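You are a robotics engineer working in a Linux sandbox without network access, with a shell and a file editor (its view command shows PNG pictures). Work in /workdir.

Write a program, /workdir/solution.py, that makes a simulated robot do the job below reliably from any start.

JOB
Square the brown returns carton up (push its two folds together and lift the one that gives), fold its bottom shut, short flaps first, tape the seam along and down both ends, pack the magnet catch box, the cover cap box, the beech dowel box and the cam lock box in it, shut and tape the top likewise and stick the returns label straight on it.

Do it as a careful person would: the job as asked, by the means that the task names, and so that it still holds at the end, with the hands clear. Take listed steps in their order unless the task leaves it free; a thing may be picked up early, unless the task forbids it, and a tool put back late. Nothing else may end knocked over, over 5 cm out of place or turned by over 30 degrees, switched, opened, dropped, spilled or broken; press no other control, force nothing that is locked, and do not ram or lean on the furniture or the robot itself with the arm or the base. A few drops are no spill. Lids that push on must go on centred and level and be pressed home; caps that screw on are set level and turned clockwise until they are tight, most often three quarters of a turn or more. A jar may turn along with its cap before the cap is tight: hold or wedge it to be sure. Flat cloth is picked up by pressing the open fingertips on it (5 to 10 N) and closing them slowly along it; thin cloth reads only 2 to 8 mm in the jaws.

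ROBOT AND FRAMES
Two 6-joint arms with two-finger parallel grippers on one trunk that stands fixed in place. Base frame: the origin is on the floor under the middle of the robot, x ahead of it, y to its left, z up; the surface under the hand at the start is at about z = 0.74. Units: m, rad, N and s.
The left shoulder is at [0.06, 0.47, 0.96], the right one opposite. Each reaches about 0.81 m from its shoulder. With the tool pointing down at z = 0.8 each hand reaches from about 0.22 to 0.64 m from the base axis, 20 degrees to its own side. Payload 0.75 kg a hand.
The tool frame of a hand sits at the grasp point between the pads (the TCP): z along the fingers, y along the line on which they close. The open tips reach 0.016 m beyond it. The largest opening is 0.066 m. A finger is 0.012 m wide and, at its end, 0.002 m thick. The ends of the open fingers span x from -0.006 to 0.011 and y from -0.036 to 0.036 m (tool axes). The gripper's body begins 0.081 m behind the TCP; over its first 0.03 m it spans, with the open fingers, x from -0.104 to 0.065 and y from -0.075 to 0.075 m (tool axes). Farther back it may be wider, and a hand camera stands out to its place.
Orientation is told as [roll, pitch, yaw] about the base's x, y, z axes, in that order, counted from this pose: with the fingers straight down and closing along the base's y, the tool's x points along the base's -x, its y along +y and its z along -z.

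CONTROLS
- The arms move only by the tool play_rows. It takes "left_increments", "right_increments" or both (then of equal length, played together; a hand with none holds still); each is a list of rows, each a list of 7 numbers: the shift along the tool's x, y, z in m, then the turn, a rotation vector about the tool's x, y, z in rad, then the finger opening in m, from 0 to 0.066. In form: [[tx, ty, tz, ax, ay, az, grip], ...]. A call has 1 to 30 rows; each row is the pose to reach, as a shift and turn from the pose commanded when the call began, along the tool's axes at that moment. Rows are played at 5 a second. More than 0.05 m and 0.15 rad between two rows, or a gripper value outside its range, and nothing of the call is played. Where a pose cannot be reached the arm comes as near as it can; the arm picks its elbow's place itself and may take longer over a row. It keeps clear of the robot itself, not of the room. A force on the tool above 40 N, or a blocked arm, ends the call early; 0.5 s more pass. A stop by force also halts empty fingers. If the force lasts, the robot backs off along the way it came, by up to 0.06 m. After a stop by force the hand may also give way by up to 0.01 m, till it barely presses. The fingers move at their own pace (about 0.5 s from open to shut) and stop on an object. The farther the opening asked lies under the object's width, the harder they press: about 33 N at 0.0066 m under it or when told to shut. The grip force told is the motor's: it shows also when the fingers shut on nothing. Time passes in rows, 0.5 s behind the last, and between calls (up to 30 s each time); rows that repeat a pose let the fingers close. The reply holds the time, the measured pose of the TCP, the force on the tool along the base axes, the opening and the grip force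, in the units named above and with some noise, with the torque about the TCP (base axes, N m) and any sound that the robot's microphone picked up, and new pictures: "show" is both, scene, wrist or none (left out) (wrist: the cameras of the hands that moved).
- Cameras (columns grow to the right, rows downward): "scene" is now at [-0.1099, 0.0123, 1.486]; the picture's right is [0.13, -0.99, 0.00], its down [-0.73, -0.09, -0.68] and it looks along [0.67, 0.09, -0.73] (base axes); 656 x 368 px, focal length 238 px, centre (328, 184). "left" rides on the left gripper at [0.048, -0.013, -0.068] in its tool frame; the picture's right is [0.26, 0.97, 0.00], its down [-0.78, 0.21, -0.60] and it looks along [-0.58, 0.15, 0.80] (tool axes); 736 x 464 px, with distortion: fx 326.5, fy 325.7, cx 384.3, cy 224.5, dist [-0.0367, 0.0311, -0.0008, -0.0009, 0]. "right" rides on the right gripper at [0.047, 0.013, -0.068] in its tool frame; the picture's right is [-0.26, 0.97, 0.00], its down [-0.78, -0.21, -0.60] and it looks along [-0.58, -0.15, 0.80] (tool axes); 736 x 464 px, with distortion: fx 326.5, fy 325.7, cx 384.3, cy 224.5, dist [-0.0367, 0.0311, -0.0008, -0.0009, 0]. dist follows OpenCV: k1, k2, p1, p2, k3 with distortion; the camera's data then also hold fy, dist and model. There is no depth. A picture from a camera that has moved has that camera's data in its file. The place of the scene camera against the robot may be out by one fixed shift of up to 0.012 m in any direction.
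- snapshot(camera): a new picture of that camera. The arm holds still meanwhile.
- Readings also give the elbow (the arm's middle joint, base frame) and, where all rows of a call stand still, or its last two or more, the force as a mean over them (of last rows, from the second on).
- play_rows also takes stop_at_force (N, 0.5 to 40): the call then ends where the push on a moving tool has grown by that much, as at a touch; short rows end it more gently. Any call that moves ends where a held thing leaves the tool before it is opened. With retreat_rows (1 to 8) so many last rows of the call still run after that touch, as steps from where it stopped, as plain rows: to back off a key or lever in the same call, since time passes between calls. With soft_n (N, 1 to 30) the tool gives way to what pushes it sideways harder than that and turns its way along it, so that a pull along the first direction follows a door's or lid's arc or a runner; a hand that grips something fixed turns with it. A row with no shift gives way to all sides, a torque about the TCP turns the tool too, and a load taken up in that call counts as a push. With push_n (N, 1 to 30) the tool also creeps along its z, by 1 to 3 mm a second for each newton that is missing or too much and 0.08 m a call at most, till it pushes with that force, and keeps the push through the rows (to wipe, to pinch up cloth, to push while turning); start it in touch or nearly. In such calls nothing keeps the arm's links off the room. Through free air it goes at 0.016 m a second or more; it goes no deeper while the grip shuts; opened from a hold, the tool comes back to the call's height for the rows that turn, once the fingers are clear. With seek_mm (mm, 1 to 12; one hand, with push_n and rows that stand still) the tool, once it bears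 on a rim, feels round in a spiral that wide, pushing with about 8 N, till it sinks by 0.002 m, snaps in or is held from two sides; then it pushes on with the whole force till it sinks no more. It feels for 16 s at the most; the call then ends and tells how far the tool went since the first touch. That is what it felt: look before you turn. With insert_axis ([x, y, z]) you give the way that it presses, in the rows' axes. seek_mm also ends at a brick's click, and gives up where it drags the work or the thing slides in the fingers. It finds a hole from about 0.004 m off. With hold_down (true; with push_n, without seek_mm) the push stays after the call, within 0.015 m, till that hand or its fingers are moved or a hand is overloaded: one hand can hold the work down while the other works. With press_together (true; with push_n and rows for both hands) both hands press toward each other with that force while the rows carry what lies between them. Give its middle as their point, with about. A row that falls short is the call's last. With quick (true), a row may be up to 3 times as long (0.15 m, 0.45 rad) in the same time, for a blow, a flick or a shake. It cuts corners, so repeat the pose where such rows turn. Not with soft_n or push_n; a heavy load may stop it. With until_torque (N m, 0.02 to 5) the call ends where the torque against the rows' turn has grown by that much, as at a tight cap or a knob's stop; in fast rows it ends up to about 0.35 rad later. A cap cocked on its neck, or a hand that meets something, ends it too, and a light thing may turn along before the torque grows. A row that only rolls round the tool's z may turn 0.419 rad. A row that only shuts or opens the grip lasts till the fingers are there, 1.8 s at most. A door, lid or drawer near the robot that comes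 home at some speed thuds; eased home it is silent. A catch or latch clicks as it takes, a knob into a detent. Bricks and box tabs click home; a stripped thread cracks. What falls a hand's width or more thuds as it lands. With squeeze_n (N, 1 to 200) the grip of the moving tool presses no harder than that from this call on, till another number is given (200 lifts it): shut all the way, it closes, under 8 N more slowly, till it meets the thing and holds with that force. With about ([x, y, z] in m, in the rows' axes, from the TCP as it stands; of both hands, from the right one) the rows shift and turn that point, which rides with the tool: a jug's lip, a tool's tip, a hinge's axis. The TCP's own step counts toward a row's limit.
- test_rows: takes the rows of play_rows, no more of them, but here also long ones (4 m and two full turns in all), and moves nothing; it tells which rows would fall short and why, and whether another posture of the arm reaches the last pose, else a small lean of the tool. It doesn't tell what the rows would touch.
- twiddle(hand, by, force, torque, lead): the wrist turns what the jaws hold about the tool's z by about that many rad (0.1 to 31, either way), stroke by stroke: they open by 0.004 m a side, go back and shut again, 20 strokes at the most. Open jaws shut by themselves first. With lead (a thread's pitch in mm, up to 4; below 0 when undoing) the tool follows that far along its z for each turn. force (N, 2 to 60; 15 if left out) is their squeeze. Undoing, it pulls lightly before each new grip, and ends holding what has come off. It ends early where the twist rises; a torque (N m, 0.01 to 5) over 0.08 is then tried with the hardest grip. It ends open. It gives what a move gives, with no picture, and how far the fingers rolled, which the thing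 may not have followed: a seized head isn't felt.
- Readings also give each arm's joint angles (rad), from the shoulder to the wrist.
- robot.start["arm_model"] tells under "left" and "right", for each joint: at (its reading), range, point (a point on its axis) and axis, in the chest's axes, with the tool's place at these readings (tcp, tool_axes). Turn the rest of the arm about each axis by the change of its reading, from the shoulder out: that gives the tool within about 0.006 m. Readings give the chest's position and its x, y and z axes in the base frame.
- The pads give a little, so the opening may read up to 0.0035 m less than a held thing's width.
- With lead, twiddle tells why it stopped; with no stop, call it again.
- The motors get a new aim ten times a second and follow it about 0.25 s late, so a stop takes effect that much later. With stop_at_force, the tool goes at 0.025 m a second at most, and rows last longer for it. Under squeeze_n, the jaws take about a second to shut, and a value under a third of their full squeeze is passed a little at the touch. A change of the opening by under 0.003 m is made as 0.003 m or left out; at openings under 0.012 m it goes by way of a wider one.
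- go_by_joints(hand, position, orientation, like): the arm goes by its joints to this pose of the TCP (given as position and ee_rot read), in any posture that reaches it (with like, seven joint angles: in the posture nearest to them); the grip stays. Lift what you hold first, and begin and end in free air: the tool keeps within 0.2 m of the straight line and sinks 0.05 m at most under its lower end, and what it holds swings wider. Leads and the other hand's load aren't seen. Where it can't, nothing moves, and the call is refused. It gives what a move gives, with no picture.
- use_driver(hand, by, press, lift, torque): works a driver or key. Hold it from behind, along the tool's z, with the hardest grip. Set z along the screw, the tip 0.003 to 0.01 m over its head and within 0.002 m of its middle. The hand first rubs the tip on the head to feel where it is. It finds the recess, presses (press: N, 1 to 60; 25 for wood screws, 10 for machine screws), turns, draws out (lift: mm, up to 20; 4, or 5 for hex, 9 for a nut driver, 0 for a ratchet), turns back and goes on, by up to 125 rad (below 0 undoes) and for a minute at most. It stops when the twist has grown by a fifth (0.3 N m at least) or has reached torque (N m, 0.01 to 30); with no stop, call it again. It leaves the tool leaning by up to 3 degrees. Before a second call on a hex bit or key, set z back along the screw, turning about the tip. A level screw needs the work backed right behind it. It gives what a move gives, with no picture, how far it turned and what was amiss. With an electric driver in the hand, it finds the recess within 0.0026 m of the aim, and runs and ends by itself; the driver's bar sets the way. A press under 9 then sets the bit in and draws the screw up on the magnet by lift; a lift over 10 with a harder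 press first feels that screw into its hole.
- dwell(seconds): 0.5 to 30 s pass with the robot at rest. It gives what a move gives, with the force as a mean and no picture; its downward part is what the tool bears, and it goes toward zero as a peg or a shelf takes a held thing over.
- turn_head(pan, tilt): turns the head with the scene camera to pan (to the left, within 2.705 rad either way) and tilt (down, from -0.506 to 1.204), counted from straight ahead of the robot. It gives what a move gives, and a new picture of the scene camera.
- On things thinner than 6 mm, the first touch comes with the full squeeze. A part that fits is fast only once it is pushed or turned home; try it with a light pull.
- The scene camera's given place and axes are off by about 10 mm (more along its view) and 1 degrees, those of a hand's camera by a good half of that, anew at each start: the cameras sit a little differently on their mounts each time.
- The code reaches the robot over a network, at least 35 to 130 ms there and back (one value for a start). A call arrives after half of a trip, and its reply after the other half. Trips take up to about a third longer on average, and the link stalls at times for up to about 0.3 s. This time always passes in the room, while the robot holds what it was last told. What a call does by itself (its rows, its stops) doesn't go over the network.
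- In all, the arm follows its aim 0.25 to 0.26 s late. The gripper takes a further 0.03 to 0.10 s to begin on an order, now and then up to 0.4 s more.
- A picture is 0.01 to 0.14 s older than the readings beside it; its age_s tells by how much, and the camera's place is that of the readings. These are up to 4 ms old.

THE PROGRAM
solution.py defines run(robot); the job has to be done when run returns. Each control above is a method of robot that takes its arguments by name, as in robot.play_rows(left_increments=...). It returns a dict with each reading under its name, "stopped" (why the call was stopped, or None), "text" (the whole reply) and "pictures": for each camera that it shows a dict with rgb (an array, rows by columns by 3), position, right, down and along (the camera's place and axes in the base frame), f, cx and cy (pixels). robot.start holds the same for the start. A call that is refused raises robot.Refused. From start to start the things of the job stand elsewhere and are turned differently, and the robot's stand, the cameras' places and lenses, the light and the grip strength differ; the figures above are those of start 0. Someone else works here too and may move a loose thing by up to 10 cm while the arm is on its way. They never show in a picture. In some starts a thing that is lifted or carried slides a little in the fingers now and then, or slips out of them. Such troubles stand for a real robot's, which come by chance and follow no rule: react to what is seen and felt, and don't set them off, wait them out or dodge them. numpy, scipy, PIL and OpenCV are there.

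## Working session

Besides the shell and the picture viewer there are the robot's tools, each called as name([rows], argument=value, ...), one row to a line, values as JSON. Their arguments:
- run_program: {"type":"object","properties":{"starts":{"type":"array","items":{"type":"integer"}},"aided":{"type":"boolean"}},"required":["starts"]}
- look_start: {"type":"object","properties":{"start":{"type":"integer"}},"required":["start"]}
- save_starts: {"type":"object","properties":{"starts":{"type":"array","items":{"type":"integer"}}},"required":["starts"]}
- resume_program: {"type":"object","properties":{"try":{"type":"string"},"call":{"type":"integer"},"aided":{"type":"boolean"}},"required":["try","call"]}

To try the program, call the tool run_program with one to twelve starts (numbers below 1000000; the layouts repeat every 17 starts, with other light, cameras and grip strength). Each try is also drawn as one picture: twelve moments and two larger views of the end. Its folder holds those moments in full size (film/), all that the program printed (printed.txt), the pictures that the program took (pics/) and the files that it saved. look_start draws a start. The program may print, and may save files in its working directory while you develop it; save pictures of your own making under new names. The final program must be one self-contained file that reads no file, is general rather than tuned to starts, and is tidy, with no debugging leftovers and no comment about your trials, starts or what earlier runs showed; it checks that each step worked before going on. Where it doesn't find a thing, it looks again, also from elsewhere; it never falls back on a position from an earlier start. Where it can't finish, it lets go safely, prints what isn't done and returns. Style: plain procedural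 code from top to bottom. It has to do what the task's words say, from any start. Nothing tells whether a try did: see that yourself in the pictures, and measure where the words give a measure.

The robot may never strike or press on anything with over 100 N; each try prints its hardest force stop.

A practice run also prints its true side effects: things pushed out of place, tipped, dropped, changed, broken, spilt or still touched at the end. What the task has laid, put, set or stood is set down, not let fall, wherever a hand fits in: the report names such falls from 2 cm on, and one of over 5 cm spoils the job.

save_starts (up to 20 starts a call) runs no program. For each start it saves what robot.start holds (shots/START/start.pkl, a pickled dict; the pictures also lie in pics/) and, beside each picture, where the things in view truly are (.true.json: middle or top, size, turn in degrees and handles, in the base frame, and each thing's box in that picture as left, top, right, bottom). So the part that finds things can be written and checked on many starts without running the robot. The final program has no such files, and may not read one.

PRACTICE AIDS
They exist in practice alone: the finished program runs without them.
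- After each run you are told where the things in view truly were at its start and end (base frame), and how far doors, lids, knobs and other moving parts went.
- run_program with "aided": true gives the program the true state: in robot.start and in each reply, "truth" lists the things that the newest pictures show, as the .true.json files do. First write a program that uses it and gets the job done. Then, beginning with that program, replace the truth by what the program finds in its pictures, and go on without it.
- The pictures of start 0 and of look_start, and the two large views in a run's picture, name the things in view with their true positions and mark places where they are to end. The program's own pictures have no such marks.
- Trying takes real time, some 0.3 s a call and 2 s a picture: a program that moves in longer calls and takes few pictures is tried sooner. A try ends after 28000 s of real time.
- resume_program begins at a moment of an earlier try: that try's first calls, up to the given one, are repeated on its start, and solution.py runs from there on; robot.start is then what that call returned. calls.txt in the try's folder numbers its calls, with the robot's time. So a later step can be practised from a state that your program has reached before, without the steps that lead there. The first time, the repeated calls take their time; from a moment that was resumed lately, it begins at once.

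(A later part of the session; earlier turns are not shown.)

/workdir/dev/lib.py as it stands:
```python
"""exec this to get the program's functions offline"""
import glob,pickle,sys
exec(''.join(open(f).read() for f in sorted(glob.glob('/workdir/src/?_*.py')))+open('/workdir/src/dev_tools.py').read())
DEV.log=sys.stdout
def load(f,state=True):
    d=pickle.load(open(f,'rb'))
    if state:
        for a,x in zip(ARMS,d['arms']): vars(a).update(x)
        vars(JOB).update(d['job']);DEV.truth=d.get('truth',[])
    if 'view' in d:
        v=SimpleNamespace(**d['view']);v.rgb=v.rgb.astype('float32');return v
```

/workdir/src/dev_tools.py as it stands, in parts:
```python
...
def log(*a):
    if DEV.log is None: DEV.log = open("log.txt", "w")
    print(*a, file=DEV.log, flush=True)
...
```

```bash
cd /workdir; cat src/j_job.py; cat src/c_room.py
```

```text
# ---------------------------------------------------------------- places for the work

TURNING, SEALING, PACKING = on_table(0.385, -0.06, 100), on_table(0.38, -0.05, 135), on_table(0.365, -0.01, 133)


def footing(roll):
    """The test that the carton stands clear of other things, and well back from the table's edge."""
    points = carton_points(roll)
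    return lambda stand: min(room_for(points, [stand]), (stand[0, 3] - JOB.edge - 0.065) / 0.025)


def turning_test(first_roll, last_roll):
    return lambda stand: plan_turn(stand, first_roll, stand, last_roll)[0]


def sliding_test(roll, other=None):
    """The test that the carton can be slid to another stand, or else swivelled a little."""
    return lambda stand: plan_slide(stand, either(other, stand @ spin(Z, 12)), roll)[0]


def taping_tests(roll):
    return [footing(roll)] + [lambda stand, plan=plan: plan(rim(stand, roll))[0] for plan in (plan_end_hold, plan_side_hold, plan_taping)]


def sealing_tests(roll):
    return taping_tests(roll) + [lambda stand: plan_short_folds(rim(stand, roll))[0],
                                 lambda stand: plan_long_folds(rim(stand, roll), -30 * (roll == UPRIGHT))[0]]


def labelling_tests():
    return [footing(UPRIGHT), lambda stand: max(plan_laying(roll, stand)[0] for roll in (90, -90))]


def packing_tests():
    return ([footing(UPRIGHT), lambda stand: plan_spreading(rim(stand, UPRIGHT))[0]]
            + [lambda stand, slot=slot: plan_packing(stand, slot)[0] for slot in SLOTS[len(JOB.packed):]]
            + [lambda stand, name=name: plan_picking(name, stand)[0] for name in BOX_INKS if name not in JOB.packed]
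            + [lambda stand, side=side: plan_closing_up(stand, side)[0] for side in (1, -1)])


def place_for(preferred, tests, what):
    score, place = best_place(preferred, tests)
    log("   PLACE", what, "%.2f" % score, "" if place is None else "(%.3f %.3f %.0f)" % (*place[:2, 3], yaw_of(place)))  #D
    if place is None:
        raise Trouble(f"there is no room to {what}")
    return place


def make_ready(preferred, tests, what, enough=0.15):
    """Slides the carton, in one or two goes, to where it passes the tests, unless it does so where it stands."""
    for _ in range(3):
        score = min(test(JOB.stand) for test in tests)
        log("   ready", what, "%.2f" % score)  #D
        if score > enough:
            return
        goal = place_for(preferred, tests, what)
        if score > 0 and min(test(goal) for test in tests) < score + 0.1:
            return
        if plan_slide(JOB.stand, goal, JOB.roll)[0] < 0.1:
            legs = [lambda stand: plan_slide(JOB.stand, stand, JOB.roll)[0], sliding_test(JOB.roll, goal)]
            slide_carton(place_for(blend(JOB.stand, goal, 0.5), [footing(JOB.roll)] + legs, "slide the carton"))
        slide_carton(goal)


# ---------------------------------------------------------------- the job

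def look_round():
    """Finds all the things, so as to keep clear of them."""
    find_board()
    survey_boxes(list(BOX_INKS), JOB.board[:3, 3])
    park(LEFT)
    find_label()
    find_gun()
    park(RIGHT)


def make_room():
    """Draws the board with the boxes aside for a while, if it stands where the carton has to be packed."""
    JOB.skew, JOB.flaps = 0.0, np.zeros((2, 4))
    if JOB.board_home is None and best_place(PACKING, packing_tests())[0] < 0.2:
        view = find_board()
        survey_boxes(list(BOX_INKS), JOB.board[:3, 3])

        def worth(move_by):
            moved = put(pose(move_by) @ JOB.board, corners((-0.1, -0.1, -BOARD[2]), (0.1, 0.1, -BOARD[2]), 20)[::20])
            new = moved[np.abs(put(inverse(JOB.board), moved)[:, :2]).max(axis=1) > 0.115]
            return min(np.mean(sample(hue(view), project(view, new)) < 0.2), 0.85) + min(plan_board_drag(move_by)[0], 0.2)

        home = JOB.board
        drag_board(max((0.07 * spin(Z, heading)[:3, 0] for heading in (70, 90, 50, 110)), key=worth))
        JOB.board_home = home
        survey_boxes(list(BOX_INKS), JOB.board[:3, 3])
        park(LEFT)


def put_board_back():
    for _ in range(3 * (JOB.board_home is not None)):
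        find_board()
        if apart(JOB.board, JOB.board_home) < 0.025:
            return
        drag_board((JOB.board_home - JOB.board)[:3, 3])


def lying_flat():
    """The flat carton's pose, with room for the fingers at its folds; None if it does not lie flat."""
    flat = see_flat()
    for enough in (0.15, 0.02, 0.02):
        if flat is None or plan_breaking(flat)[0] > enough:
            break
        tests = [lambda goal: room_for(FLAT_POINTS, [goal]) + 0.5, lambda goal: plan_breaking(goal)[0],
                 lambda goal: plan_dragging(flat, goal)[0]]
        drag_flat(flat, place_for(flat, tests, "get at the carton's folds"))
        flat = see_flat()
    return flat


def square_up():
    flat = lying_flat()
    if flat is not None:
        JOB.skew, JOB.flaps = 0.0, np.zeros((2, 4))
        JOB.blocks.pop("carton", None)
        tests = [footing(LYING), lambda stand: plan_opening(flat, stand @ spin(Z, -90))[0], turning_test(LYING, UPSIDE_DOWN)]
        goal = place_for(blend(flat @ spin(Z, 90), TURNING, 0.7), tests, "open the carton") @ spin(Z, -90)
        note_carton(flat @ spin(Z, 90), LYING)
        del JOB.blocks["carton"]
        open_past_square(break_open(flat), goal, SQUARING)
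        park(LEFT, RIGHT)
    see_carton(others=[(LYING, skew) for skew in (-20, -40, -60)])
    if abs(JOB.skew) > 8:
        raise Trouble("the carton does not stay square")


def turn_over(roll, *later_tests):
    """Gives the carton a quarter turn, to a place that suits what comes later."""
    first = JOB.roll
    if first != roll % 360:
        make_ready(TURNING, [footing(first), turning_test(first, roll)], "turn the carton")
        tests = [footing(roll), lambda goal: plan_turn(JOB.stand, first, goal, roll)[0], *later_tests]
        turn_carton(place_for(TURNING, tests, "turn the carton"), roll)


def turn_upside_down():
    turn_over(UPSIDE_DOWN, sliding_test(UPSIDE_DOWN))


def fold_shut():
    """The long flaps do not go down unless the short ones have stayed level."""
    tests, points = sealing_tests(JOB.roll), carton_points(JOB.roll)
    if JOB.packed and JOB.board_home is not None:
        tests.append(lambda stand: distance(put(stand, points), board_blocks(JOB.board_home)) / 0.015 + 0.5)
    make_ready(SEALING, tests, "shut the carton")
    if upper_flaps()[LONG].max() < 20:
        fold_short_flaps()
    fold_long_flaps()
    if upper_flaps()[LONG].min() < 30:
        raise Trouble("the long flaps do not fold down")


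def tape_shut():
    make_ready(SEALING, taping_tests(JOB.roll)[1:], "tape the carton", 0.02)
    tape_seam()


def turn_on_side():
    turn_over(270, turning_test(270, 360), sliding_test(UPRIGHT))


def turn_upright():
    turn_over(360, sliding_test(UPRIGHT))


def open_top():
    make_ready(PACKING, packing_tests(), "pack the carton")
    spread_long_flaps()
    if upper_flaps()[LONG].max() > -15:
        raise Trouble("the long flaps do not stay spread")


def pack_boxes():
    survey_boxes([name for name in BOX_INKS if name not in JOB.packed], JOB.board[:3, 3])
    for name in BOX_INKS:
        if name not in JOB.packed:
            slot = SLOTS[len(JOB.packed)]
            if min(plan_picking(name, JOB.stand)[0], plan_packing(JOB.stand, slot)[0]) <= 0:
                make_ready(PACKING, packing_tests(), "pack the carton")
            pack_box(name, slot)


def stick_label():
    if not JOB.label_laid:
        if not RIGHT.holds:
            make_ready(SEALING, labelling_tests(), "label the carton", 0.02)
            find_label()
            take_label()
        lay_label()


STEPS = [(calibrate, "finding the carton"), (look_round, "finding the other things"),
         (make_room, "making room"), (square_up, "squaring the carton up"),
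         (turn_upside_down, "turning it upside down"), (fold_shut, "folding the bottom shut"),
         (tape_shut, "taping the bottom"), (turn_on_side, "turning it on its side"), (turn_upright, "turning it upright"),
         (open_top, "opening the top"), (pack_boxes, "packing the boxes"), (close_up_boxes, "pushing the boxes together"),
         (fold_shut, "folding the top shut"), (tape_shut, "taping the top"), (stick_label, "sticking the label on"),
         (press_label, "pressing the label down"), (put_board_back, "putting the board back")]


def back_off():
    """Draws the hands back from whatever they touch, puts a box or the gun back, and parks the arms."""
    for arm in ARMS:
        relax(arm)
        if arm.holds != "label" and arm.width < 0.01:
            empty_hand(arm)
    with suppress(Trouble):
        glide(*((arm, [arm.goal] * 2) for arm in ARMS))
    for arm in ARMS:
        with suppress(Trouble):
            move(arm, raised(arm.goal @ shift(z=-0.02), 0.01), raised(arm.goal @ shift(z=-0.04), 0.05), speed=0.05)
    for arm, put_back in ((LEFT, put_box_back), (RIGHT, put_gun_back)):
        try:
            if arm.holds not in (None, "label"):
                put_back()
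            park(arm)
        except Trouble:
            go_by_joints(arm, best_posture(arm, [parked(arm)])[1])


def persist(step):
    """Tries a step up to four times, each time from parked arms and with a new look at the carton."""
    for tries_left in (3, 2, 1, 0):
        try:
            if tries_left < 3 and "carton" in JOB.blocks:
                see_carton(12)
            return step()
        except Trouble as why:
            log("   TROUBLE", why)  #D
            back_off()
            if not tries_left:
                raise


def run(robot):
    steps = list(STEPS)
    try:
        begin(robot)
        while steps:
            persist(steps[0][0])
            steps.pop(0)
    except Trouble as why:
        print(f"Stopped, as {why}. Not done: {', '.join(what for _, what in steps)}.")
        with suppress(Trouble):
            if RIGHT.holds == "label":
                put_label_back()
            park(LEFT, RIGHT)
            put_board_back()

# ---------------------------------------------------------------- room to move

def block(frame, low, high):
    """A box between two corners given in a frame."""
    low, high = np.asarray(low, float), np.asarray(high, float)
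    return inverse(frame @ pose((low + high) / 2)), np.abs(high - low) / 2


def corners(low, high, count=2):
    return np.stack(np.meshgrid(*np.linspace(low, high, count).T, indexing="ij"), -1).reshape(-1, 3)


def distance(points, blocks):
    """From the nearest of the points to the blocks, up to a tenth of a metre; negative inside."""
    low, high, nearest = points.min(axis=0), points.max(axis=0), 0.1
    for frame, half in blocks:
        if np.max(np.abs(put(frame, (low + high) / 2)) - np.abs(frame[:3, :3]) @ (high - low) / 2 - half) < nearest:
            beyond = np.abs(frame[:3, :3] @ points.T + frame[:3, 3:]) - half[:, None]
            nearest = min(nearest, np.min(np.sqrt(np.sum(np.maximum(beyond, 0) ** 2, axis=0)) + np.minimum(beyond.max(axis=0), 0)))
    return nearest


# The rail, the motor, the wrist and the two cameras, in the tool's frame.
HAND_PARTS = [((-0.022, -0.075, -0.105), (0.022, 0.075, -0.081)), ((-0.03, -0.03, -0.14), (0.03, 0.03, -0.105)),
              ((-0.03, -0.03, -0.23), (0.03, 0.03, -0.14)), ((-0.104, -0.025, -0.145), (-0.03, 0.025, -0.105)),
              ((0.03, -0.03, -0.095), (0.065, 0.03, -0.07))]
HAND_POINTS = np.concatenate([corners(low, high, 3) for low, high in HAND_PARTS])
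BONE_PARTS, BONE_GIRTH = np.repeat(np.linspace(0, 1, 7), 6)[:, None], np.tile(0.035 * np.r_[np.eye(3), -np.eye(3)], (7, 1))
PLATFORM = block(np.eye(4), (-1.0, -2.0, 0.0), (0.195, 2.0, 0.81))
FURNITURE = [PLATFORM, block(np.eye(4), (0.0, -2.0, 0.0), (2.0, 2.0, TABLE)), block(np.eye(4), (-1.0, -0.2, 0.0), (-0.04, 0.2, 2.0))]


def finger_points(opening):
    return np.concatenate([corners((-wide, -opening / 2 - thick, z), (wide, opening / 2 + thick, z))[::2]
                           for z, wide, thick in ((TIP, 0.006, 0.002), (-0.02, 0.017, 0.018), (-0.055, 0.027, 0.033))])


def arm_points(arm, q):
    """Points round the hand's body and the forearm, without the fingers."""
    joints, _, T = chain(arm, q + arm.error[:6])
    return np.concatenate([put(T, HAND_POINTS), joints[2] + BONE_PARTS * (joints[3] - joints[2]) + BONE_GIRTH])


def hand_blocks(T):
    return [block(T, low, high) for low, high in HAND_PARTS]


def things(*besides):
    return [each for name, blocks in JOB.blocks.items() if name not in besides for each in blocks]


def obstacles(*besides):
    return FURNITURE + things(*besides)


def room_for(points, poses):
    """How well points of the carton keep clear of other things at all the poses, as a merit."""
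    return distance(np.concatenate([put(T, points) for T in poses]), [PLATFORM] + things("carton")) / 0.015


def merit(arm, poses, blocks, to_beat=-1.0, load=NO_LOAD):
    """How well the arm can pass through the poses, from 1 (with ease) to under 0 (not at all), and its first posture."""
    choices, best = [postures(arm, T) for T in poses], (-math.inf, [None])
    for way in range(2 * all(choices)):
        path = np.array([each[way] for each in choices])
        if np.abs(np.diff(path, axis=0)).max(initial=0) < 1.2:
            ease = min(1.0, (leeway(path) - 0.03) / 0.3, (np.abs(path[:, 4] + arm.error[4]).min() - 0.08) / 0.25)
            best = max(best, (ease, path), key=lambda each: each[0])
    score, path = best
    if score > to_beat:
        score = min(score, (MOST_BURDEN - max(burden(arm, q, load) for q in path[np.argsort(path[:, 1])[-3:]])) / 0.8)
    if score > to_beat:
        points = np.concatenate([arm_points(arm, q) for q in path])
        score = min(score, (distance(points, blocks) - 0.003) / 0.025)
        if score > to_beat and distance(points, [PLATFORM]) < 0.06:
            as_read = np.concatenate([put(chain(arm, q)[2], HAND_POINTS) for q in path])
            score = min(score, (distance(as_read, [PLATFORM]) - 0.02) / 0.02)
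    return score, path[0]


def best_plan(arm, plans, blocks, enough=0.85):
    """The merit, the plan (a list of poses) and the first posture of the best of the plans. Early ones are preferred."""
    best = (-math.inf, None, None)
    for plan in plans:
        to_beat = best[0] + 0.1 * (best[0] > 0)
        score, posture = merit(arm, plan, blocks, max(to_beat, 0))
        if score > to_beat:
            best = (score, plan, posture)
        if best[0] > enough:
            break
    return best


def choose(arm, plans, blocks, what):
    score, plan, posture = best_plan(arm, plans, blocks)
    log("   choose", arm.name, what, round(score, 2), [p is plan for p in plans].index(True) if plan else None)  #D
    if score <= 0:
        raise Trouble(f"the {arm.name} arm finds no way to {what}")
    return plan, posture


def raised(T, height):
    return shift(z=height) @ T


def arm_blocks(arm):
    """Blocks round an arm's hand, its forearm and what it holds."""
    joints, axes, T = chain(arm, arm.q + arm.error[:6])
    along = unit(joints[3] - joints[2])
    forearm = pose(joints[2], np.column_stack([np.cross(axes[2], along), axes[2], along]))
    blocks = hand_blocks(T) + [block(forearm, (-0.035, -0.035, 0), (0.035, 0.035, FOREARM))]
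    return blocks + ([block(T, arm.held.min(axis=0), arm.held.max(axis=0))] if len(arm.held) else [])


def clearance(arm, q, blocks):
    reaching = put(tool_at(arm, q), np.r_[finger_points(max(arm.grip, arm.width)), arm.held])
    return distance(np.r_[arm_points(arm, q), reaching], blocks)


def ways_out(arm, q):
    """A posture, and postures that have the tool higher or farther back."""
    T = tool_at(arm, q)
    inward = unit((arm.shoulder - T[:3, 3]) * (1, 1, 0))
    found = [posture_near(arm, pose(up * Z + back * inward) @ T @ shift(z=-behind), q)
             for up, back, behind in ((0.06, 0, 0), (0, 0, 0.07), (0.13, 0.02, 0), (0.07, 0, 0.07), (0.2, 0.06, 0))]
    found += [q + np.r_[change, 0, 0, 0] for change in ((0, -0.25, 0), (0, -0.5, 0), (0, -0.8, 0), (0, -0.55, 0.25),
                                                        (0.25, -0.45, 0), (-0.25, -0.45, 0), (0, -0.3, -0.4))]
    return [q] + [each for each in found if each is not None and leeway(each) > 0.03]


def route(arm, goal):
    """The shortest list of postures that leads to the goal clear of everything."""
    blocks, start, known = obstacles() + arm_blocks(RIGHT if arm is LEFT else LEFT), arm.q, {}
    ends = [(clearance(arm, q, blocks), q) for q in (start, goal)]

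    def spare(first, last):
        """The least clearance on a leg, beyond what is wanted there. Narrow places are looked at more closely."""
        leg = id(first), id(last)
        path, k = [] if leg in known else joint_path([first, last], 0.025), 0
        while k < len(path):
            room = clearance(arm, path[k], blocks)
            wanted = min(0.03, *(end_room + 0.06 * np.abs(path[k] - end).max() for end_room, end in ends))
            known[leg] = min(known.get(leg, math.inf), room - wanted)
            k += max(1, int(room / 0.017))
        return known[leg]

    outs, ins = ways_out(arm, start), ways_out(arm, goal)
    ways = [[start, first, last, goal] for first in outs for last in ins]
    best = (-math.inf, None)
    for way in sorted(ways, key=lambda way: np.linalg.norm(np.diff(way, axis=0) * (2, 2, 1.5, 1, 1, 0.5), axis=1).sum()):
        least = min(spare(*way[:2]), spare(*way[2:]))
        if least > best[0]:
            best = max(best, (min(least, spare(*way[1:3])), way), key=lambda each: each[0])
        if best[0] > -0.003:
            break
    stops = [q for before, q in zip(best[1], best[1][1:]) if q is not before]
    if len(stops) > 1 or best[0] < -0.003: log("    route", len(stops), round(best[0], 3), np.round([e[0] for e in ends], 3))  #D
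    if best[0] < -0.018:
        raise Trouble(f"the {arm.name} arm finds no free way")
    return stops


def swing(arm, T, posture=None):
    """Goes to a pose through free air."""
    q = best_posture(arm, [T])[1] if posture is None else posture
    if q is None or leeway(q) < 0:
        raise Trouble(f"the {arm.name} arm cannot reach {T[:3, 3].round(3)}")
    follow(arm, route(arm, q))


def parked(arm):
    return fingers((0.27, 0.42 * arm.side, 1.06), -20 * arm.side, 20)


def park(*arms):
    """Takes the arms out of the scene camera's view."""
    for arm in arms:
        if np.linalg.norm(twist_of(inverse(parked(arm)) @ arm.goal)) > 0.02:
            swing(arm, parked(arm))
            go_by_joints(arm, arm.aim)


def best_place(preferred, tests):
    """The merit and the place on the table near a preferred one at which the worst of the tests comes out best."""
    moves = [(x, y, turn) for x in np.arange(-4, 5) * 0.015 for y in np.arange(-7, 8) * 0.02 for turn in range(-21, 22, 7)]
    costs = np.linalg.norm(np.multiply(moves, (5.0, 3.0, 0.018)), axis=1)
    best, tests = (-0.5, -math.inf, None), list(tests)
    for cost, (x, y, turn) in sorted(zip(costs, moves)):
        place, score = shift(x, y) @ preferred @ spin(Z, turn), 0.5
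        if score - cost <= best[0]:
            break
        for test in tests:
            score = min(score, test(place))
            if score <= max(0, best[0] + cost):
                tests.insert(0, tests.pop(tests.index(test)))
                break
        else:
            best = (score - cost, score, place)
    return best[1:]
```

```bash
cd /workdir; for s in 104 106 108 111 117 118; do echo "== $s"; grep -v "^    [0-9]* [lr] p" runs/082_start$s/log.txt | awk '/tape_shut/{n++} n>=1' | grep -E "^  R|cut|TROUBLE|STEP|in hand|tape_shut" | awk '/tape_shut/{n++} n==2' | head -14 | cut -c1-110; done
```

```text
== 104
  v058s_tape_shut t=388 K[0.378 -0.047 0.866] x[-0.69 0.72 0.00] z[-0.00 0.00 -1.00] phi=87.4 bb=52 fb=52 ft=2
== 106
  v061s_tape_shut t=400 K[0.385 -0.048 0.866] x[-0.69 0.72 0.00] z[0.00 0.00 -1.00] phi=87.6 bb=53 fb=52 ft=2 
== 108
  v061s_tape_shut t=416 K[0.378 -0.050 0.866] x[-0.67 0.74 0.00] z[0.00 0.00 -1.00] phi=87.8 bb=52 fb=52 ft=2 
== 111
  v059s_tape_shut t=374 K[0.379 -0.049 0.866] x[-0.68 0.74 0.00] z[-0.00 0.00 -1.00] phi=87.7 bb=52 fb=52 lb=9
== 117
  v061s_tape_shut t=403 K[0.379 -0.045 0.866] x[-0.69 0.73 0.00] z[-0.00 0.00 -1.00] phi=88.4 bb=52 fb=52 ft=2
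== 118
  v075s_tape_shut t=444 K[0.378 -0.047 0.866] x[-0.68 0.73 0.00] z[-0.00 0.00 -1.00] phi=87.6 bb=52 fb=52 lb=9
```

```bash
cd /workdir; cat > dev/tp <<'EOF'
#!/bin/bash
# dev/tp RUN START N [lines]: taping log of the N-th tape_shut
grep -v "^    [0-9]* [lr] p" runs/$1_start$2/log.txt | awk -v N=$3 '/^== *tape_shut|^STEP tape_shut|CK.*tape_shut/{n++} n==N' | grep -E "^  R|  cut|TROUBLE|in hand|taping" | head -${4:-14} | cut -c1-100
EOF
chmod +x dev/tp; grep -n "tape_shut" runs/082_start104/log.txt | cut -c1-100 | head; sed -n 1,124p src/dev_tools.py
```

```text
357:== tape_shut call 200 t=380 real 565
360:  v058s_tape_shut t=388 K[0.378 -0.047 0.866] x[-0.69 0.72 0.00] z[-0.00 0.00 -1.00] phi=87.4 bb
364:  v059s_tape_shut t=392 K[0.378 -0.046 0.867] x[-0.69 0.72 -0.01] z[0.01 -0.00 -1.00] phi=87.5 b
368:  v060r_tape_shut t=398 
374:  v061r_tape_shut t=404 
382:  v062r_tape_shut t=420 
434:  v064s_tape_shut t=455 K[0.379 -0.046 0.867] x[-0.69 0.72 -0.00] z[0.00 0.00 -1.00] phi=87.5 bb
449:  v066s_tape_shut t=465 K[0.378 -0.047 0.866] x[-0.69 0.72 -0.00] z[0.00 -0.00 -1.00] phi=87.5 b
454:  v067s_tape_shut t=467 K[0.378 -0.047 0.866] x[-0.69 0.72 -0.00] z[0.00 -0.00 -1.00] phi=87.5 b
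459:  v068s_tape_shut t=469 K[0.378 -0.047 0.866] x[-0.69 0.72 -0.00] z[0.00 -0.00 -1.00] phi=87.5 b

# ---------------------------------------------------------------- development only
import pickle, time, base64, zlib, traceback
DEV = SimpleNamespace(calls=0, truth=[], n=0, log=None, tag="", clock=0.0, quiet=False, rows=[], names=[])
def log(*a):
    if DEV.log is None: DEV.log = open("log.txt", "w")
    print(*a, file=DEV.log, flush=True)
class Counted:
    def __init__(s, robot): s._r = robot
    def __getattr__(s, name):
        a = getattr(s._r, name)
        if name in ("start", "Refused"): return a
        def call(**kw):
            r = a(**kw)
            DEV.calls += 1
            if isinstance(r, dict):
                if r.get("truth") and name == "snapshot": DEV.truth = r["truth"]
                DEV.clock = r.get("clock", DEV.clock)
            return r
        return call
def fmt(v, k=1, d=1): return "[" + " ".join("%.*f" % (d, x * k) for x in v) + "]"
def trace(arms, reply):
    extra = [l for l in reply["text"].split("\n") if l and "joints allow" not in l and not l.startswith(("left_", "right_", "clock", "chest", "head", "stops so", "truth", "pictures"))]
    for arm in arms:
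        e = twist_of(pose(-arm.goal[:3, 3]) @ arm.pose @ inverse(pose((0, 0, 0), arm.goal[:3, :3])))
        log("    %d %s p%s e%s r%s f%s w%.1f q%s" % (DEV.calls, arm.name[0], fmt(put(arm.pose, TIP * Z), 1, 3), fmt(e[:3], 1000), fmt(np.degrees(e[3:])), fmt(arm.force, 1, 0), arm.width * 1000, fmt(arm.q, 1, 1)))
        c = postures_as_read(arm, arm.sent) if postures(arm, pose(arm.error[6:9]) @ arm.sent) else arm.q
        DEV.rows.append((DEV.calls, arm.name, arm.q, arm.aim, c, arm.force, arm.torque, arm.drag.copy(), arm.push.copy(), arm.load))
    if extra or reply["stopped"]: log("    !!", reply["stopped"], "|".join(extra)[:300])
def angles(tr):
    K, phi, flaps = true_carton()
    where = "" if K is None else "K%s x%s z%s" % (fmt(K[:3, 3], 1, 3), fmt(K[:3, 0], 1, 2), fmt(K[:3, 2], 1, 2))
    return "%s phi=%.1f " % (where, phi) + " ".join("%s=%.0f" % kv for kv in sorted(flaps.items()) if abs(kv[1]) > 1.5)
def keep(view, name):
    DEV.n += 1
    file = "v%03d%s_%s" % (DEV.n, name[0], DEV.tag)
    with open(file + ".pkl", "wb") as f:
        v = dict(vars(view)); v["rgb"] = view.rgb.astype(np.uint8)
        pickle.dump({"view": v, "name": DEV.tag, "calls": DEV.calls, "truth": DEV.truth, "arms": [dict(vars(a)) for a in ARMS], "job": {k: x for k, x in vars(JOB).items() if k != "robot"}}, f)
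    log(" ", file, "t=%.0f" % DEV.clock, angles(DEV.truth) if name == "scene" else "")
def peek(tag, arm=None):
    old, DEV.tag = DEV.tag, tag
    v = look(arm); DEV.tag = old
    return v
def true(name):
    for t in DEV.truth:
        if t["name"] in (name, ("brown returns carton " + name).strip()): return t
def true_carton():
    """Tube frame (x to the left wall, y to the back wall, z to the top), wall angle, flap angles."""
    w = true("left wall") or true("right wall")
    phi = w["now"] if w else (180 - true("back wall")["now"] if true("back wall") else 90)
    s = vec(-math.cos(math.radians(phi)), math.sin(math.radians(phi)), 0); n = vec(s[1], -s[0], 0)
    mid = {"front": (-0.075 * s, -Y, 0.0505), "back": (0.075 * s, Y, 0.0505), "left": (0.105 * X, n, 0.047), "right": (-0.105 * X, -n, 0.047)}
    A, B, flaps = [], [], {}
    for k, (c, out, h) in mid.items():
        t = true("" if k == "front" else k + " wall")
        if t and "centre" in t: A.append(c + 0.002 * out); B.append(t["centre"])
        for e, sg in (("top", 1), ("bottom", -1)):
            t = true("%s %s flap" % (k, e))
            if t:
                p = c + 0.002 * out + sg * h * Z; f = math.radians(t["now"]); flaps[k[0] + e[0]] = t["now"]
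                A += [p, p + 0.038 * (sg * math.cos(f) * Z - math.sin(f) * out)]; B += [t["pivot"], t["centre"]]
    if len(A) < 4: return None, phi, flaps
    A, B = np.array(A), np.array(B, float)
    u, _, vt = np.linalg.svd((B - B.mean(0)).T @ (A - A.mean(0))); R = u @ np.diag([1, 1, np.linalg.det(u @ vt)]) @ vt
    return pose(B.mean(0) - R @ A.mean(0), R), phi, flaps
def true_flat():
    K, phi, _ = true_carton()
    c = put(K, 0.075 * vec(math.cos(math.radians(phi)), -math.sin(math.radians(phi)), 0))
    return on_table(c[0], c[1], yaw_of(K) - 90)
def checkpoint(name):
    DEV.tag = name
    log("==", name, "call", DEV.calls, "t=%.0f" % DEV.clock, "real %.0f" % (time.time() - DEV.t0))
    with open("ck_%s.pkl" % name, "wb") as f:
        pickle.dump({"name": name, "truth": DEV.truth, "calls": DEV.calls, "arms": [dict(vars(a)) for a in ARMS], "job": {k: v for k, v in vars(JOB).items() if k != "robot"}}, f)
def dev_run(robot, steps):
    DEV.t0 = time.time()
    robot = Counted(robot)
    names = [s.__name__ + "2" * (s in steps[:k]) for k, s in enumerate(steps)]
    steps = list(zip(steps, names))
    if RESUME:
        ck = pickle.loads(zlib.decompress(base64.b64decode(RESUME)))
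        for a, d in zip(ARMS, ck["arms"]): vars(a).update(d)
        vars(JOB).update(ck["job"]); JOB.robot = robot; DEV.calls = ck["calls"]; DEV.truth = ck.get("truth", [])
        steps = steps[names.index(FIRST or ck["name"]):]
    else:
        begin(robot)
    try:
        for s, name in steps:
            checkpoint(name)
            persist(s)
            if name == LAST: break
        checkpoint("end")
    except Exception:
        tb = traceback.format_exc().strip().split("\n"); log("FAILED", tb[-1], [l.split(", ", 1)[1] for l in tb if l.startswith("  File")][-6:]); print("FAILED", tb[-1])
    with open("rows.pkl", "wb") as f: pickle.dump(DEV.rows, f)
def spy(arm, eye, target, low=0.79):
    best = None
    for h in range(0, 360, 15):
        T = aiming(arm, np.array(eye, float), target, h) @ np.eye(4)
        for roll in range(0, 360, 15):
            T = aiming(arm, np.array(eye, float), target, h); room, q = best_posture(arm, [T])
            z = min(put(T, p)[2] for p in ((0, 0.04, 0.016), (0, -0.04, 0.016), (0, 0.075, -0.09), (0, -0.075, -0.09), (-0.104, 0, -0.12), (0, 0, -0.2)))
            if z > low and room > 0.05 and (best is None or min(room, 0.3) + z > best[0]): best = (min(room, 0.3) + z, T, q)
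            break
    if best is None: raise Trouble("no spy pose")
    swing(arm, best[1], best[2])
def true_stand():
    K, phi, _ = true_carton()
    x = K[:3, 0] if JOB.stand[:3, 0] @ K[:3, 0] > 0 else -K[:3, 0]
    return on_table(K[0, 3], K[1, 3], math.degrees(math.atan2(x[1], x[0])))
def true_things():
    JOB.blocks = getattr(JOB, "blocks", {})
    for t in DEV.truth:
        key = {"label feeder": "feeder", "returns board": "board", "red tape gun": "gun"}.get(t["name"], t["name"] if t["name"].endswith(" box") else None)
        if key: s = t["size"]; JOB.blocks[key] = [block(on_table(*t["centre"][:2], t["yaw"]), (-s[0] / 2, -s[1] / 2, 0), (s[0] / 2, s[1] / 2, t["foot_top_z"][1] - TABLE))]
def compare_carton(stand, roll, skew, flaps, share):
    K, phi, fl = true_carton()
    text = "    carton r%d (%.3f %.3f %.1f) skew %.1f flaps %s share %.2f" % (roll, *stand[:2, 3], yaw_of(stand), skew, fmt(flaps[int(roll == 180)], 1, 0), share)
    if K is not None: text += " ERR %s %.1f skew %.1f" % (fmt((stand - K)[:2, 3], 1000), wrap(yaw_of(stand) - yaw_of(K), 180), phi - 90)
    log(text)
def gun_true():
    t = true("red tape gun")
    return pose(t["centre"]) @ spin(Z, t["yaw"]) @ shift(0.0343 + 0.1074, 0.008 - 0.0624)
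```

```bash
cd /workdir; cat > dev/tp <<'EOF'
#!/bin/bash
# dev/tp RUN START N [lines]: taping log of the N-th tape_shut
n=tape_shut; [ $3 = 2 ] && n=tape_shut2
awk -v N=$n '/^== /{on=($2==N)} on' runs/$1_start$2/log.txt | grep -E "^  R|  cut|TROUBLE|in hand|taping|!!" | sed 's/!! None//; s/heard: //' | head -${4:-14} | cut -c1-90
EOF
for s in 104 106 108 117; do echo "== $s"; dev/tp 082 $s 2 22 | tail -n +4; done
```

```text
== 104
   taping 0.61 turned 3
  R [-126 -48] o [0 0] off [3 0 -0] p0.0 a0.0 w21.6 T-0.14 0
     rip
  R [-121 -48] o [0 0] off [8 1 -0] p0.0 a-0.0 w22.0 T0.34 1
     snap, rip
  R [-121 -48] o [6 0] off [6 0 1] p0.0 a-0.3 w22.0 T0.36 2
   TROUBLE the tape is cut too early
     snap
   in hand 0.70 1 [0 -0 0 -0 30 -19] w21.6
   taping 0.59 turned 2
   in hand 0.62 1 [0 0 -0 0 38 -21] w21.6
   taping 0.59 turned 3
  R [-126 -48] o [0 0] off [-1 1 -0] p0.0 a0.0 w21.6 T-0.12 0
  R [-121 -48] o [0 0] off [8 1 -0] p0.0 a-0.3 w22.0 T0.37 0
     rip, snap, rip
  R [-121 -48] o [5 0] off [5 0 0] p0.0 a-0.6 w22.0 T0.39 2
   TROUBLE the tape is cut too early
     snap
   in hand 0.69 1 [1 -0 3 -0 70 -20] w21.6
== 106
   taping 0.53 turned 1
  R [-126 -48] o [0 0] off [0 2 -3] p0.0 a0.0 w21.8 T-0.02 0
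     rip
  R [-121 -48] o [0 0] off [6 2 -1] p0.0 a-0.5 w21.8 T0.36 1
     snap, rip
  R [-121 -48] o [5 0] off [3 1 -0] p0.0 a-0.9 w21.8 T0.46 2
   TROUBLE the tape is cut too early
     snap
   in hand 0.65 1 [-2 -0 1 -0 8 -5] w21.8
   taping 0.53 turned 1
   in hand 0.52 1 [-2 -0 -0 -0 12 -8] w21.8
   taping 0.52 turned 1
  R [-126 -48] o [0 0] off [1 1 -3] p0.0 a0.0 w21.8 T-0.05 0
     rip
  R [-121 -48] o [0 0] off [7 2 -2] p0.0 a-0.3 w21.8 T0.39 1
  R [-121 -48] o [4 0] off [3 2 -0] p0.0 a-0.9 w21.8 T0.44 1
  R [-121 -48] o [7 0] off [2 -0 1] p0.0 a-1.4 w21.8 T0.46 1
  R [-121 -48] o [10 0] off [2 -0 1] p0.0 a-1.4 w21.8 T0.46 1
  R [-121 -48] o [12 0] off [2 -1 1] p0.0 a-1.3 w22.1 T0.48 1
== 108
   taping 0.57 turned 1
  R [-126 -48] o [0 0] off [-0 0 0] p0.0 a0.0 w21.8 T-0.03 0
  R [-121 -48] o [0 0] off [9 1 1] p0.0 a-0.1 w21.8 T0.37 0
     rip
  R [-121 -48] o [5 0] off [4 -0 1] p0.0 a-0.2 w21.8 T0.49 1
  R [-121 -48] o [7 0] off [3 1 0] p0.0 a-0.2 w21.8 T0.45 1
     snap, rip
  R [-121 -48] o [9 0] off [3 0 0] p0.0 a-0.4 w21.8 T0.43 2
   TROUBLE the tape is cut too early
     snap
   in hand 0.66 1 [3 0 4 -0 -16 -1] w21.8
   taping 0.55 turned 1
   in hand 0.54 1 [4 -0 4 -0 -17 -5] w21.8
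   taping 0.55 turned 1
  R [-126 -48] o [0 0] off [0 1 -1] p0.0 a0.0 w21.8 T-0.01 0
     rip
  R [-121 -48] o [0 0] off [8 1 2] p0.0 a-0.4 w21.8 T0.34 1
  R [-121 -48] o [6 0] off [4 0 1] p0.0 a-0.7 w21.8 T0.45 1
     snap, rip
== 117
   taping 0.60 turned 2
  R [-126 -48] o [0 0] off [-17 -9 19] p0.0 a0.0 w21.7 T0.16 0
  R [-126 -48] o [0 0] off [-17 -9 18] p5.6 a2.2 w21.7 T-0.16 0
  R [-126 -48] o [0 0] off [-18 -8 18] p8.0 a4.3 w21.7 T-0.29 0
  R [-126 -48] o [0 0] off [-18 -8 18] p8.0 a5.0 w21.7 T-0.27 0
  R [-126 -48] o [0 0] off [-18 -7 18] p8.0 a5.0 w21.7 T-0.27 0
   TROUBLE the tape gun is stuck
   in hand 0.67 1 [-1 -1 2 -0 9 -11] w21.7
   taping 0.60 turned 1
   in hand 0.45 18 [-1 -1 2 -0 11 -14] w21.7
   taping 0.61 turned 1
  R [-126 -48] o [0 0] off [-17 -9 18] p0.0 a0.0 w21.7 T0.18 0
  R [-126 -48] o [0 0] off [-17 -9 18] p5.3 a2.3 w21.7 T-0.13 0
  R [-126 -48] o [0 0] off [-17 -9 17] p8.0 a4.6 w21.7 T-0.32 0
  R [-126 -48] o [0 0] off [-18 -9 18] p8.0 a5.0 w21.7 T-0.28 0
  R [-126 -48] o [0 0] off [-17 -8 17] p8.0 a5.0 w21.7 T-0.28 0
   TROUBLE the tape gun is stuck
   in hand 0.66 1 [-0 -1 1 -0 -1 -19] w21.7
   taping 0.61 turned 1
```

```bash
cd /workdir; ls runs/082_start104 | grep -v "^v0\|^ck" | head -20; ls runs/082_start104/film; ls runs/082_start104/v*tape_shut2* | head -20; ls runs/082_start104/v*seat*; cat dev/u1.py; dev/tp 080 1 2 30 | head -16
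```

```text
calls.txt
film
film.png
log.txt
pics
printed.txt
rows.pkl
solution.py
v100s_turn_on_side.pkl
v101s_turn_on_side.pkl
v102s_turn_on_side.pkl
v103s_turn_on_side.pkl
v104s_turn_upright.pkl
v105s_turn_upright.pkl
v106s_open_top.pkl
v107s_open_top.pkl
v108s_open_top.pkl
v109s_open_top.pkl
v110s_open_top.pkl
v111s_bent.pkl
00_0s.png
01_342s.png
02_618s.png
03_851s.png
04_1047s.png
05_1187s.png
06_1301s.png
07_1384s.png
08_1474s.png
09_1564s.png
10_1660s.png
11_1750s.png
runs/082_start104/v155s_tape_shut2.pkl
runs/082_start104/v156s_tape_shut2.pkl
runs/082_start104/v157r_tape_shut2.pkl
runs/082_start104/v158r_tape_shut2.pkl
runs/082_start104/v159r_tape_shut2.pkl
runs/082_start104/v160s_tape_shut2.pkl
runs/082_start104/v161s_tape_shut2.pkl
runs/082_start104/v162s_tape_shut2.pkl
runs/082_start104/v163r_tape_shut2.pkl
runs/082_start104/v164r_tape_shut2.pkl
runs/082_start104/v165r_tape_shut2.pkl
runs/082_start104/v166s_tape_shut2.pkl
runs/082_start104/v167s_tape_shut2.pkl
runs/082_start104/v168s_tape_shut2.pkl
runs/082_start104/v169r_tape_shut2.pkl
runs/082_start104/v170r_tape_shut2.pkl
runs/082_start104/v171r_tape_shut2.pkl
runs/082_start104/v172s_tape_shut2.pkl
runs/082_start104/v173s_tape_shut2.pkl
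runs/082_start104/v174s_tape_shut2.pkl
runs/082_start104/v063r_seat.pkl
runs/082_start104/v065r_seat.pkl
runs/082_start104/v069r_seat.pkl
runs/082_start104/v077r_seat.pkl
runs/082_start104/v079r_seat.pkl
runs/082_start104/v083r_seat.pkl
runs/082_start104/v091r_seat.pkl
runs/082_start104/v093r_seat.pkl
runs/082_start104/v097r_seat.pkl
exec(open('/workdir/dev/lib.py').read())
ims=[]
for f in sys.argv[1:]:
    v=load(glob.glob(f)[0]);ims.append(cv2.resize(v.rgb.astype('uint8'),(512,322),interpolation=cv2.INTER_AREA))
n=3 if len(ims)>4 else 2
while len(ims)%n: ims.append(ims[0]*0)
cv2.imwrite('/workdir/dev/v.png',np.vstack([np.hstack(ims[k:k+n]) for k in range(0,len(ims),n)])[...,::-1])
```

View /workdir/runs/082_start104/film/06_1301s.png

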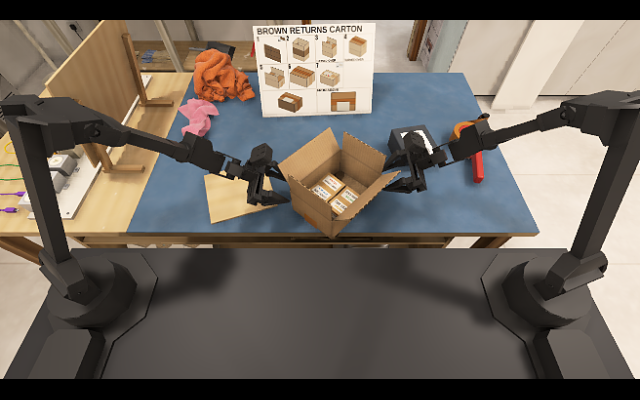

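```bash
cd /workdir; for s in 1 3 14 10 13; do echo "== $s"; awk '/^== /{on=($2=="tape_shut2")} on' runs/080_start$s/log.txt | grep -E "^  R|  cut|TROUBLE|!!" | sed 's/!! None//; s/heard: //' | head -9 | cut -c1-80; done; sed -n '/^def anchor_tape/,/^def tape_along/p' src_bak_080/g_tape.py
```

```text
== 1
== 3
== 14
== 10
== 13
def anchor_tape():
    """Presses the tape's end on the first end wall, and rolls up until the tape is heard to come off the roll."""
    tape = JOB.tape
    for force in (4.5, 5.5, 6.5):
        tape.pull = 0.0
        roll_to(-ON_END - 0.005, DOWN_END, 15, 0 * X, -Z, 0.004)
        tape.pull = 0.0
        heard("rip")
        tape.offset[0] += roll_to(-ON_END, DOWN_END, 15, force * X, Z, 1.0)[0] - 0.002
        tape.pull = 1.0
        for z in (-0.034, -0.018):
            roll_to(-ON_END, z, 14, force * X, Z, 0.008)
        if heard("rip"):
            return
        roll_to(-ON_END - 0.005, -0.018, 15, 0 * X, Z, 1.0)
    raise Trouble("the tape does not stick to the carton")


def tape_onto_top():
    tape = JOB.tape
    roll_to(-ON_END, -0.002, 10, 4 * X, Z, 0.003)
    roll_to(0.002 - ON_END, 0.010, 15, 3.5 * X, Z, 0.003)
    roll_to(0.008 - ON_END, ON_TOP + 0.006, 20, 2.5 * X, Z, 0.002)
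    tape.pull, tape.offset = 2.0, tape.offset / 2
    roll_to(-0.095, ON_TOP + 0.008, 20, 0 * Z, X, 0.005)
    tape.offset[2] = roll_to(-0.092, ON_TOP + 0.003, 20, -7 * Z, X, 0.006)[2] + 0.003
    for x in (-0.07, -0.045):
        roll_to(x, ON_TOP, 15, -7 * Z, X, 0.006)


def tape_along_and_down():
```

```bash
cd /workdir; for s in 1 3 14; do echo "== $s"; awk '/^== tape_shut|^== tape_seam|^== tape/{n++} n==2' runs/080_start$s/log.txt | grep -E "^  R|  cut|TROUBLE|!!" | sed 's/!! None//; s/heard: //' | head -8 | cut -c1-80; done; echo; for s in 104 106 108 111 117 118 109 110; do echo -n "$s: "; dev/tp 082 $s 1 16 | tail -n +5 | grep -E "R \[-121 -48|rip|snap" | sed 's/R \[-121 -48\]//; s/p0.0 a[-0-9.]* //; s/  */ /g' | tr '\n' ' ' | cut -c1-230; echo; done
```

```text
== 1
  R [-126 0 -48] off [-0.4 -1.1 2.5] pull 0.0 aside 0.0 w21.8 e5 -6  rip, rip 
     rip
  R [-121 0 -48] off [7.4 -0.1 4.0] pull 0.0 aside 0.3 w21.8 e5 32    ,   rip
  R [-121 0 -34] off [7.8 1.5 0.9] pull 1.0 aside 0.3 w22.1 e5 31    ,   rip
  R [-121 0 -18] off [8.5 0.6 0.1] pull 0.7 aside -0.1 w22.1 e5 42    ,   rip
  R [-121 0 -2] off [8.0 1.4 -0.2] pull 0.7 aside -0.2 w22.1 e5 28  ,    ,   
  R [-119 0 10] off [12.0 1.8 2.6] pull 0.7 aside -0.6 w22.1 e5 7  ,    ,   
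  R [-113 0 20] off [9.3 0.8 0.7] pull -0.0 aside -1.0 w21.8 e5 11  ,    ,   
== 3
  R [-126 0 -48] off [-0.5 0.1 2.4] pull 0.0 aside 0.0 w21.6 e5 -3  rip, rip 
  R [-121 0 -48] off [8.4 -0.2 6.0] pull 0.0 aside -0.0 w21.6 e5 32        ,  
     rip
  R [-121 0 -34] off [5.4 1.5 -1.5] pull 1.0 aside 0.0 w21.8 e5 43    ,   rip
     rip
  R [-121 0 -18] off [5.8 -0.8 2.6] pull 1.4 aside -0.4 w21.8 e5 49    rip rip
  R [-121 0 -2] off [6.6 -0.2 0.2] pull 0.7 aside -0.2 w21.8 e5 26      ,    
  R [-119 0 10] off [10.7 1.1 2.4] pull 0.6 aside -0.1 w21.8 e5 19      ,    
== 14
  R [-126 0 -48] off [-1.0 0.0 2.2] pull 0.0 aside 0.0 w21.7 e5 -5  rip, rip 
  R [-121 0 -48] off [8.5 1.5 4.7] pull 0.0 aside -0.0 w21.7 e5 24  ,     ,  
  R [-121 0 -34] off [7.9 1.9 2.7] pull 1.0 aside -0.4 w22.0 e5 31  ,     ,  
  R [-121 0 -18] off [8.3 -1.1 3.4] pull 0.2 aside -0.9 w22.0 e5 25  ,     ,  
  R [-126 0 -18] off [0.4 -0.8 1.7] pull -0.8 aside -0.6 w21.7 e5 -8  ,     ,  
  R [-126 0 -48] off [-0.6 -0.3 3.5] pull 0.0 aside -0.4 w21.7 e5 -4  ,     ,  
     rip
  R [-121 0 -48] off [8.4 -0.8 6.0] pull 0.0 aside -0.3 w22.3 e5 48    ,   rip

104:  o [0 0] off [8 3 -3] w22.0 T0.27 0  o [8 0] off [4 2 -1] w22.0 T0.38 0  o [12 0] off [3 0 1] w22.3 T0.33 0  o [18 0] off [3 -1 1] w22.7 T0.40 0  o [22 0] off [3 -0 0] w23.0 T0.42 0  o [26 0] off [2 0 0] w23.0 T0.44 0  o [29 0] of

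106:  o [0 0] off [7 2 -3] w21.8 T0.37 0  o [5 0] off [4 1 -2] w21.8 T0.40 0  o [9 0] off [1 0 -1] w21.8 T0.47 0  o [11 0] off [1 1 -1] w21.8 T0.47 0  o [13 0] off [1 -0 0] w22.1 T0.50 0  o [15 0] off [0 1 -1] w22.1 T0.49 0  o [17 0] o

108:  o [0 0] off [10 2 -2] w21.8 T0.35 0  o [6 0] off [5 1 -1] w21.8 T0.44 0  o [8 0] off [4 1 -1] w21.8 T0.44 0  o [11 0] off [3 1 -0] w21.8 T0.46 0  o [13 0] off [2 0 0] w22.1 T0.42 0  o [17 0] off [2 0 0] w22.4 T0.43 0  o [20 0] of

111:  o [0 0] off [8 1 -0] w21.8 T0.28 0  rip  o [7 0] off [3 1 0] w21.8 T0.44 1  o [10 0] off [2 0 0] w21.8 T0.47 1  o [12 0] off [1 0 1] w21.9 T0.48 1  o [14 0] off [1 1 -0] w22.1 T0.51 1  o [16 0] off [0 1 -0] w22.1 T0.53 1  o [18 0

117:  o [0 0] off [8 2 -4] w21.7 T0.25 0  o [8 0] off [4 1 -1] w21.7 T0.40 0  o [12 0] off [2 1 -1] w21.8 T0.48 0  o [14 0] off [1 0 1] w21.8 T0.48 0  o [16 0] off [-0 1 -0] w22.0 T0.46 0  o [18 0] off [-0 -0 1] w22.1 T0.47 0  o [21 0]

118:  o [0 0] off [6 2 -1] w21.6 T0.36 0  o [5 0] off [4 1 -0] w21.8 T0.40 0  o [9 0] off [4 1 2] w22.2 T0.39 0  o [13 0] off [4 1 1] w22.4 T0.39 0  o [18 0] off [3 0 2] w22.8 T0.43 0  o [21 0] off [3 -1 2] w23.2 T0.43 0  o [24 0] off 

109:  o [0 0] off [9 2 0] w21.6 T0.19 0  o [8 0] off [3 0 -0] w21.6 T0.36 0  o [13 0] off [2 0 0] w22.0 T0.40 0  o [17 0] off [1 0 1] w22.2 T0.39 0  o [22 0] off [1 0 2] w22.6 T0.39 0  o [26 0] off [0 0 1] w22.8 T0.45 0  o [28 0] off [

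110:  o [0 0] off [12 1 -2] w21.6 T0.35 0  o [6 0] off [7 1 -2] w21.6 T0.40 0  o [10 0] off [4 0 -2] w21.6 T0.47 0  o [12 0] off [4 1 -2] w21.6 T0.51 0  o [14 0] off [3 0 -2] w21.8 T0.53 0  o [16 0] off [3 -0 -1] w21.8 T0.53 0  o [18 0
```

```bash
cd /workdir; python3 - <<'EOF'
exec(open('/workdir/dev/lib.py').read())
ims=[]
for f in ['runs/082_start104/v159r*','runs/082_start104/v165r*','runs/082_start104/v062r*','runs/082_start104/v161s*']:
    v=load(glob.glob(f)[0]); im=v.rgb.astype('uint8')
    if im.shape[1]==656: im=cv2.resize(im[80:300,170:520],(736,464),interpolation=cv2.INTER_CUBIC)
    ims.append(im)
cv2.imwrite('dev/v.png',np.vstack([np.hstack(ims[:2]),np.hstack(ims[2:])])[...,::-1])
EOF
```

```text
(no output)
```

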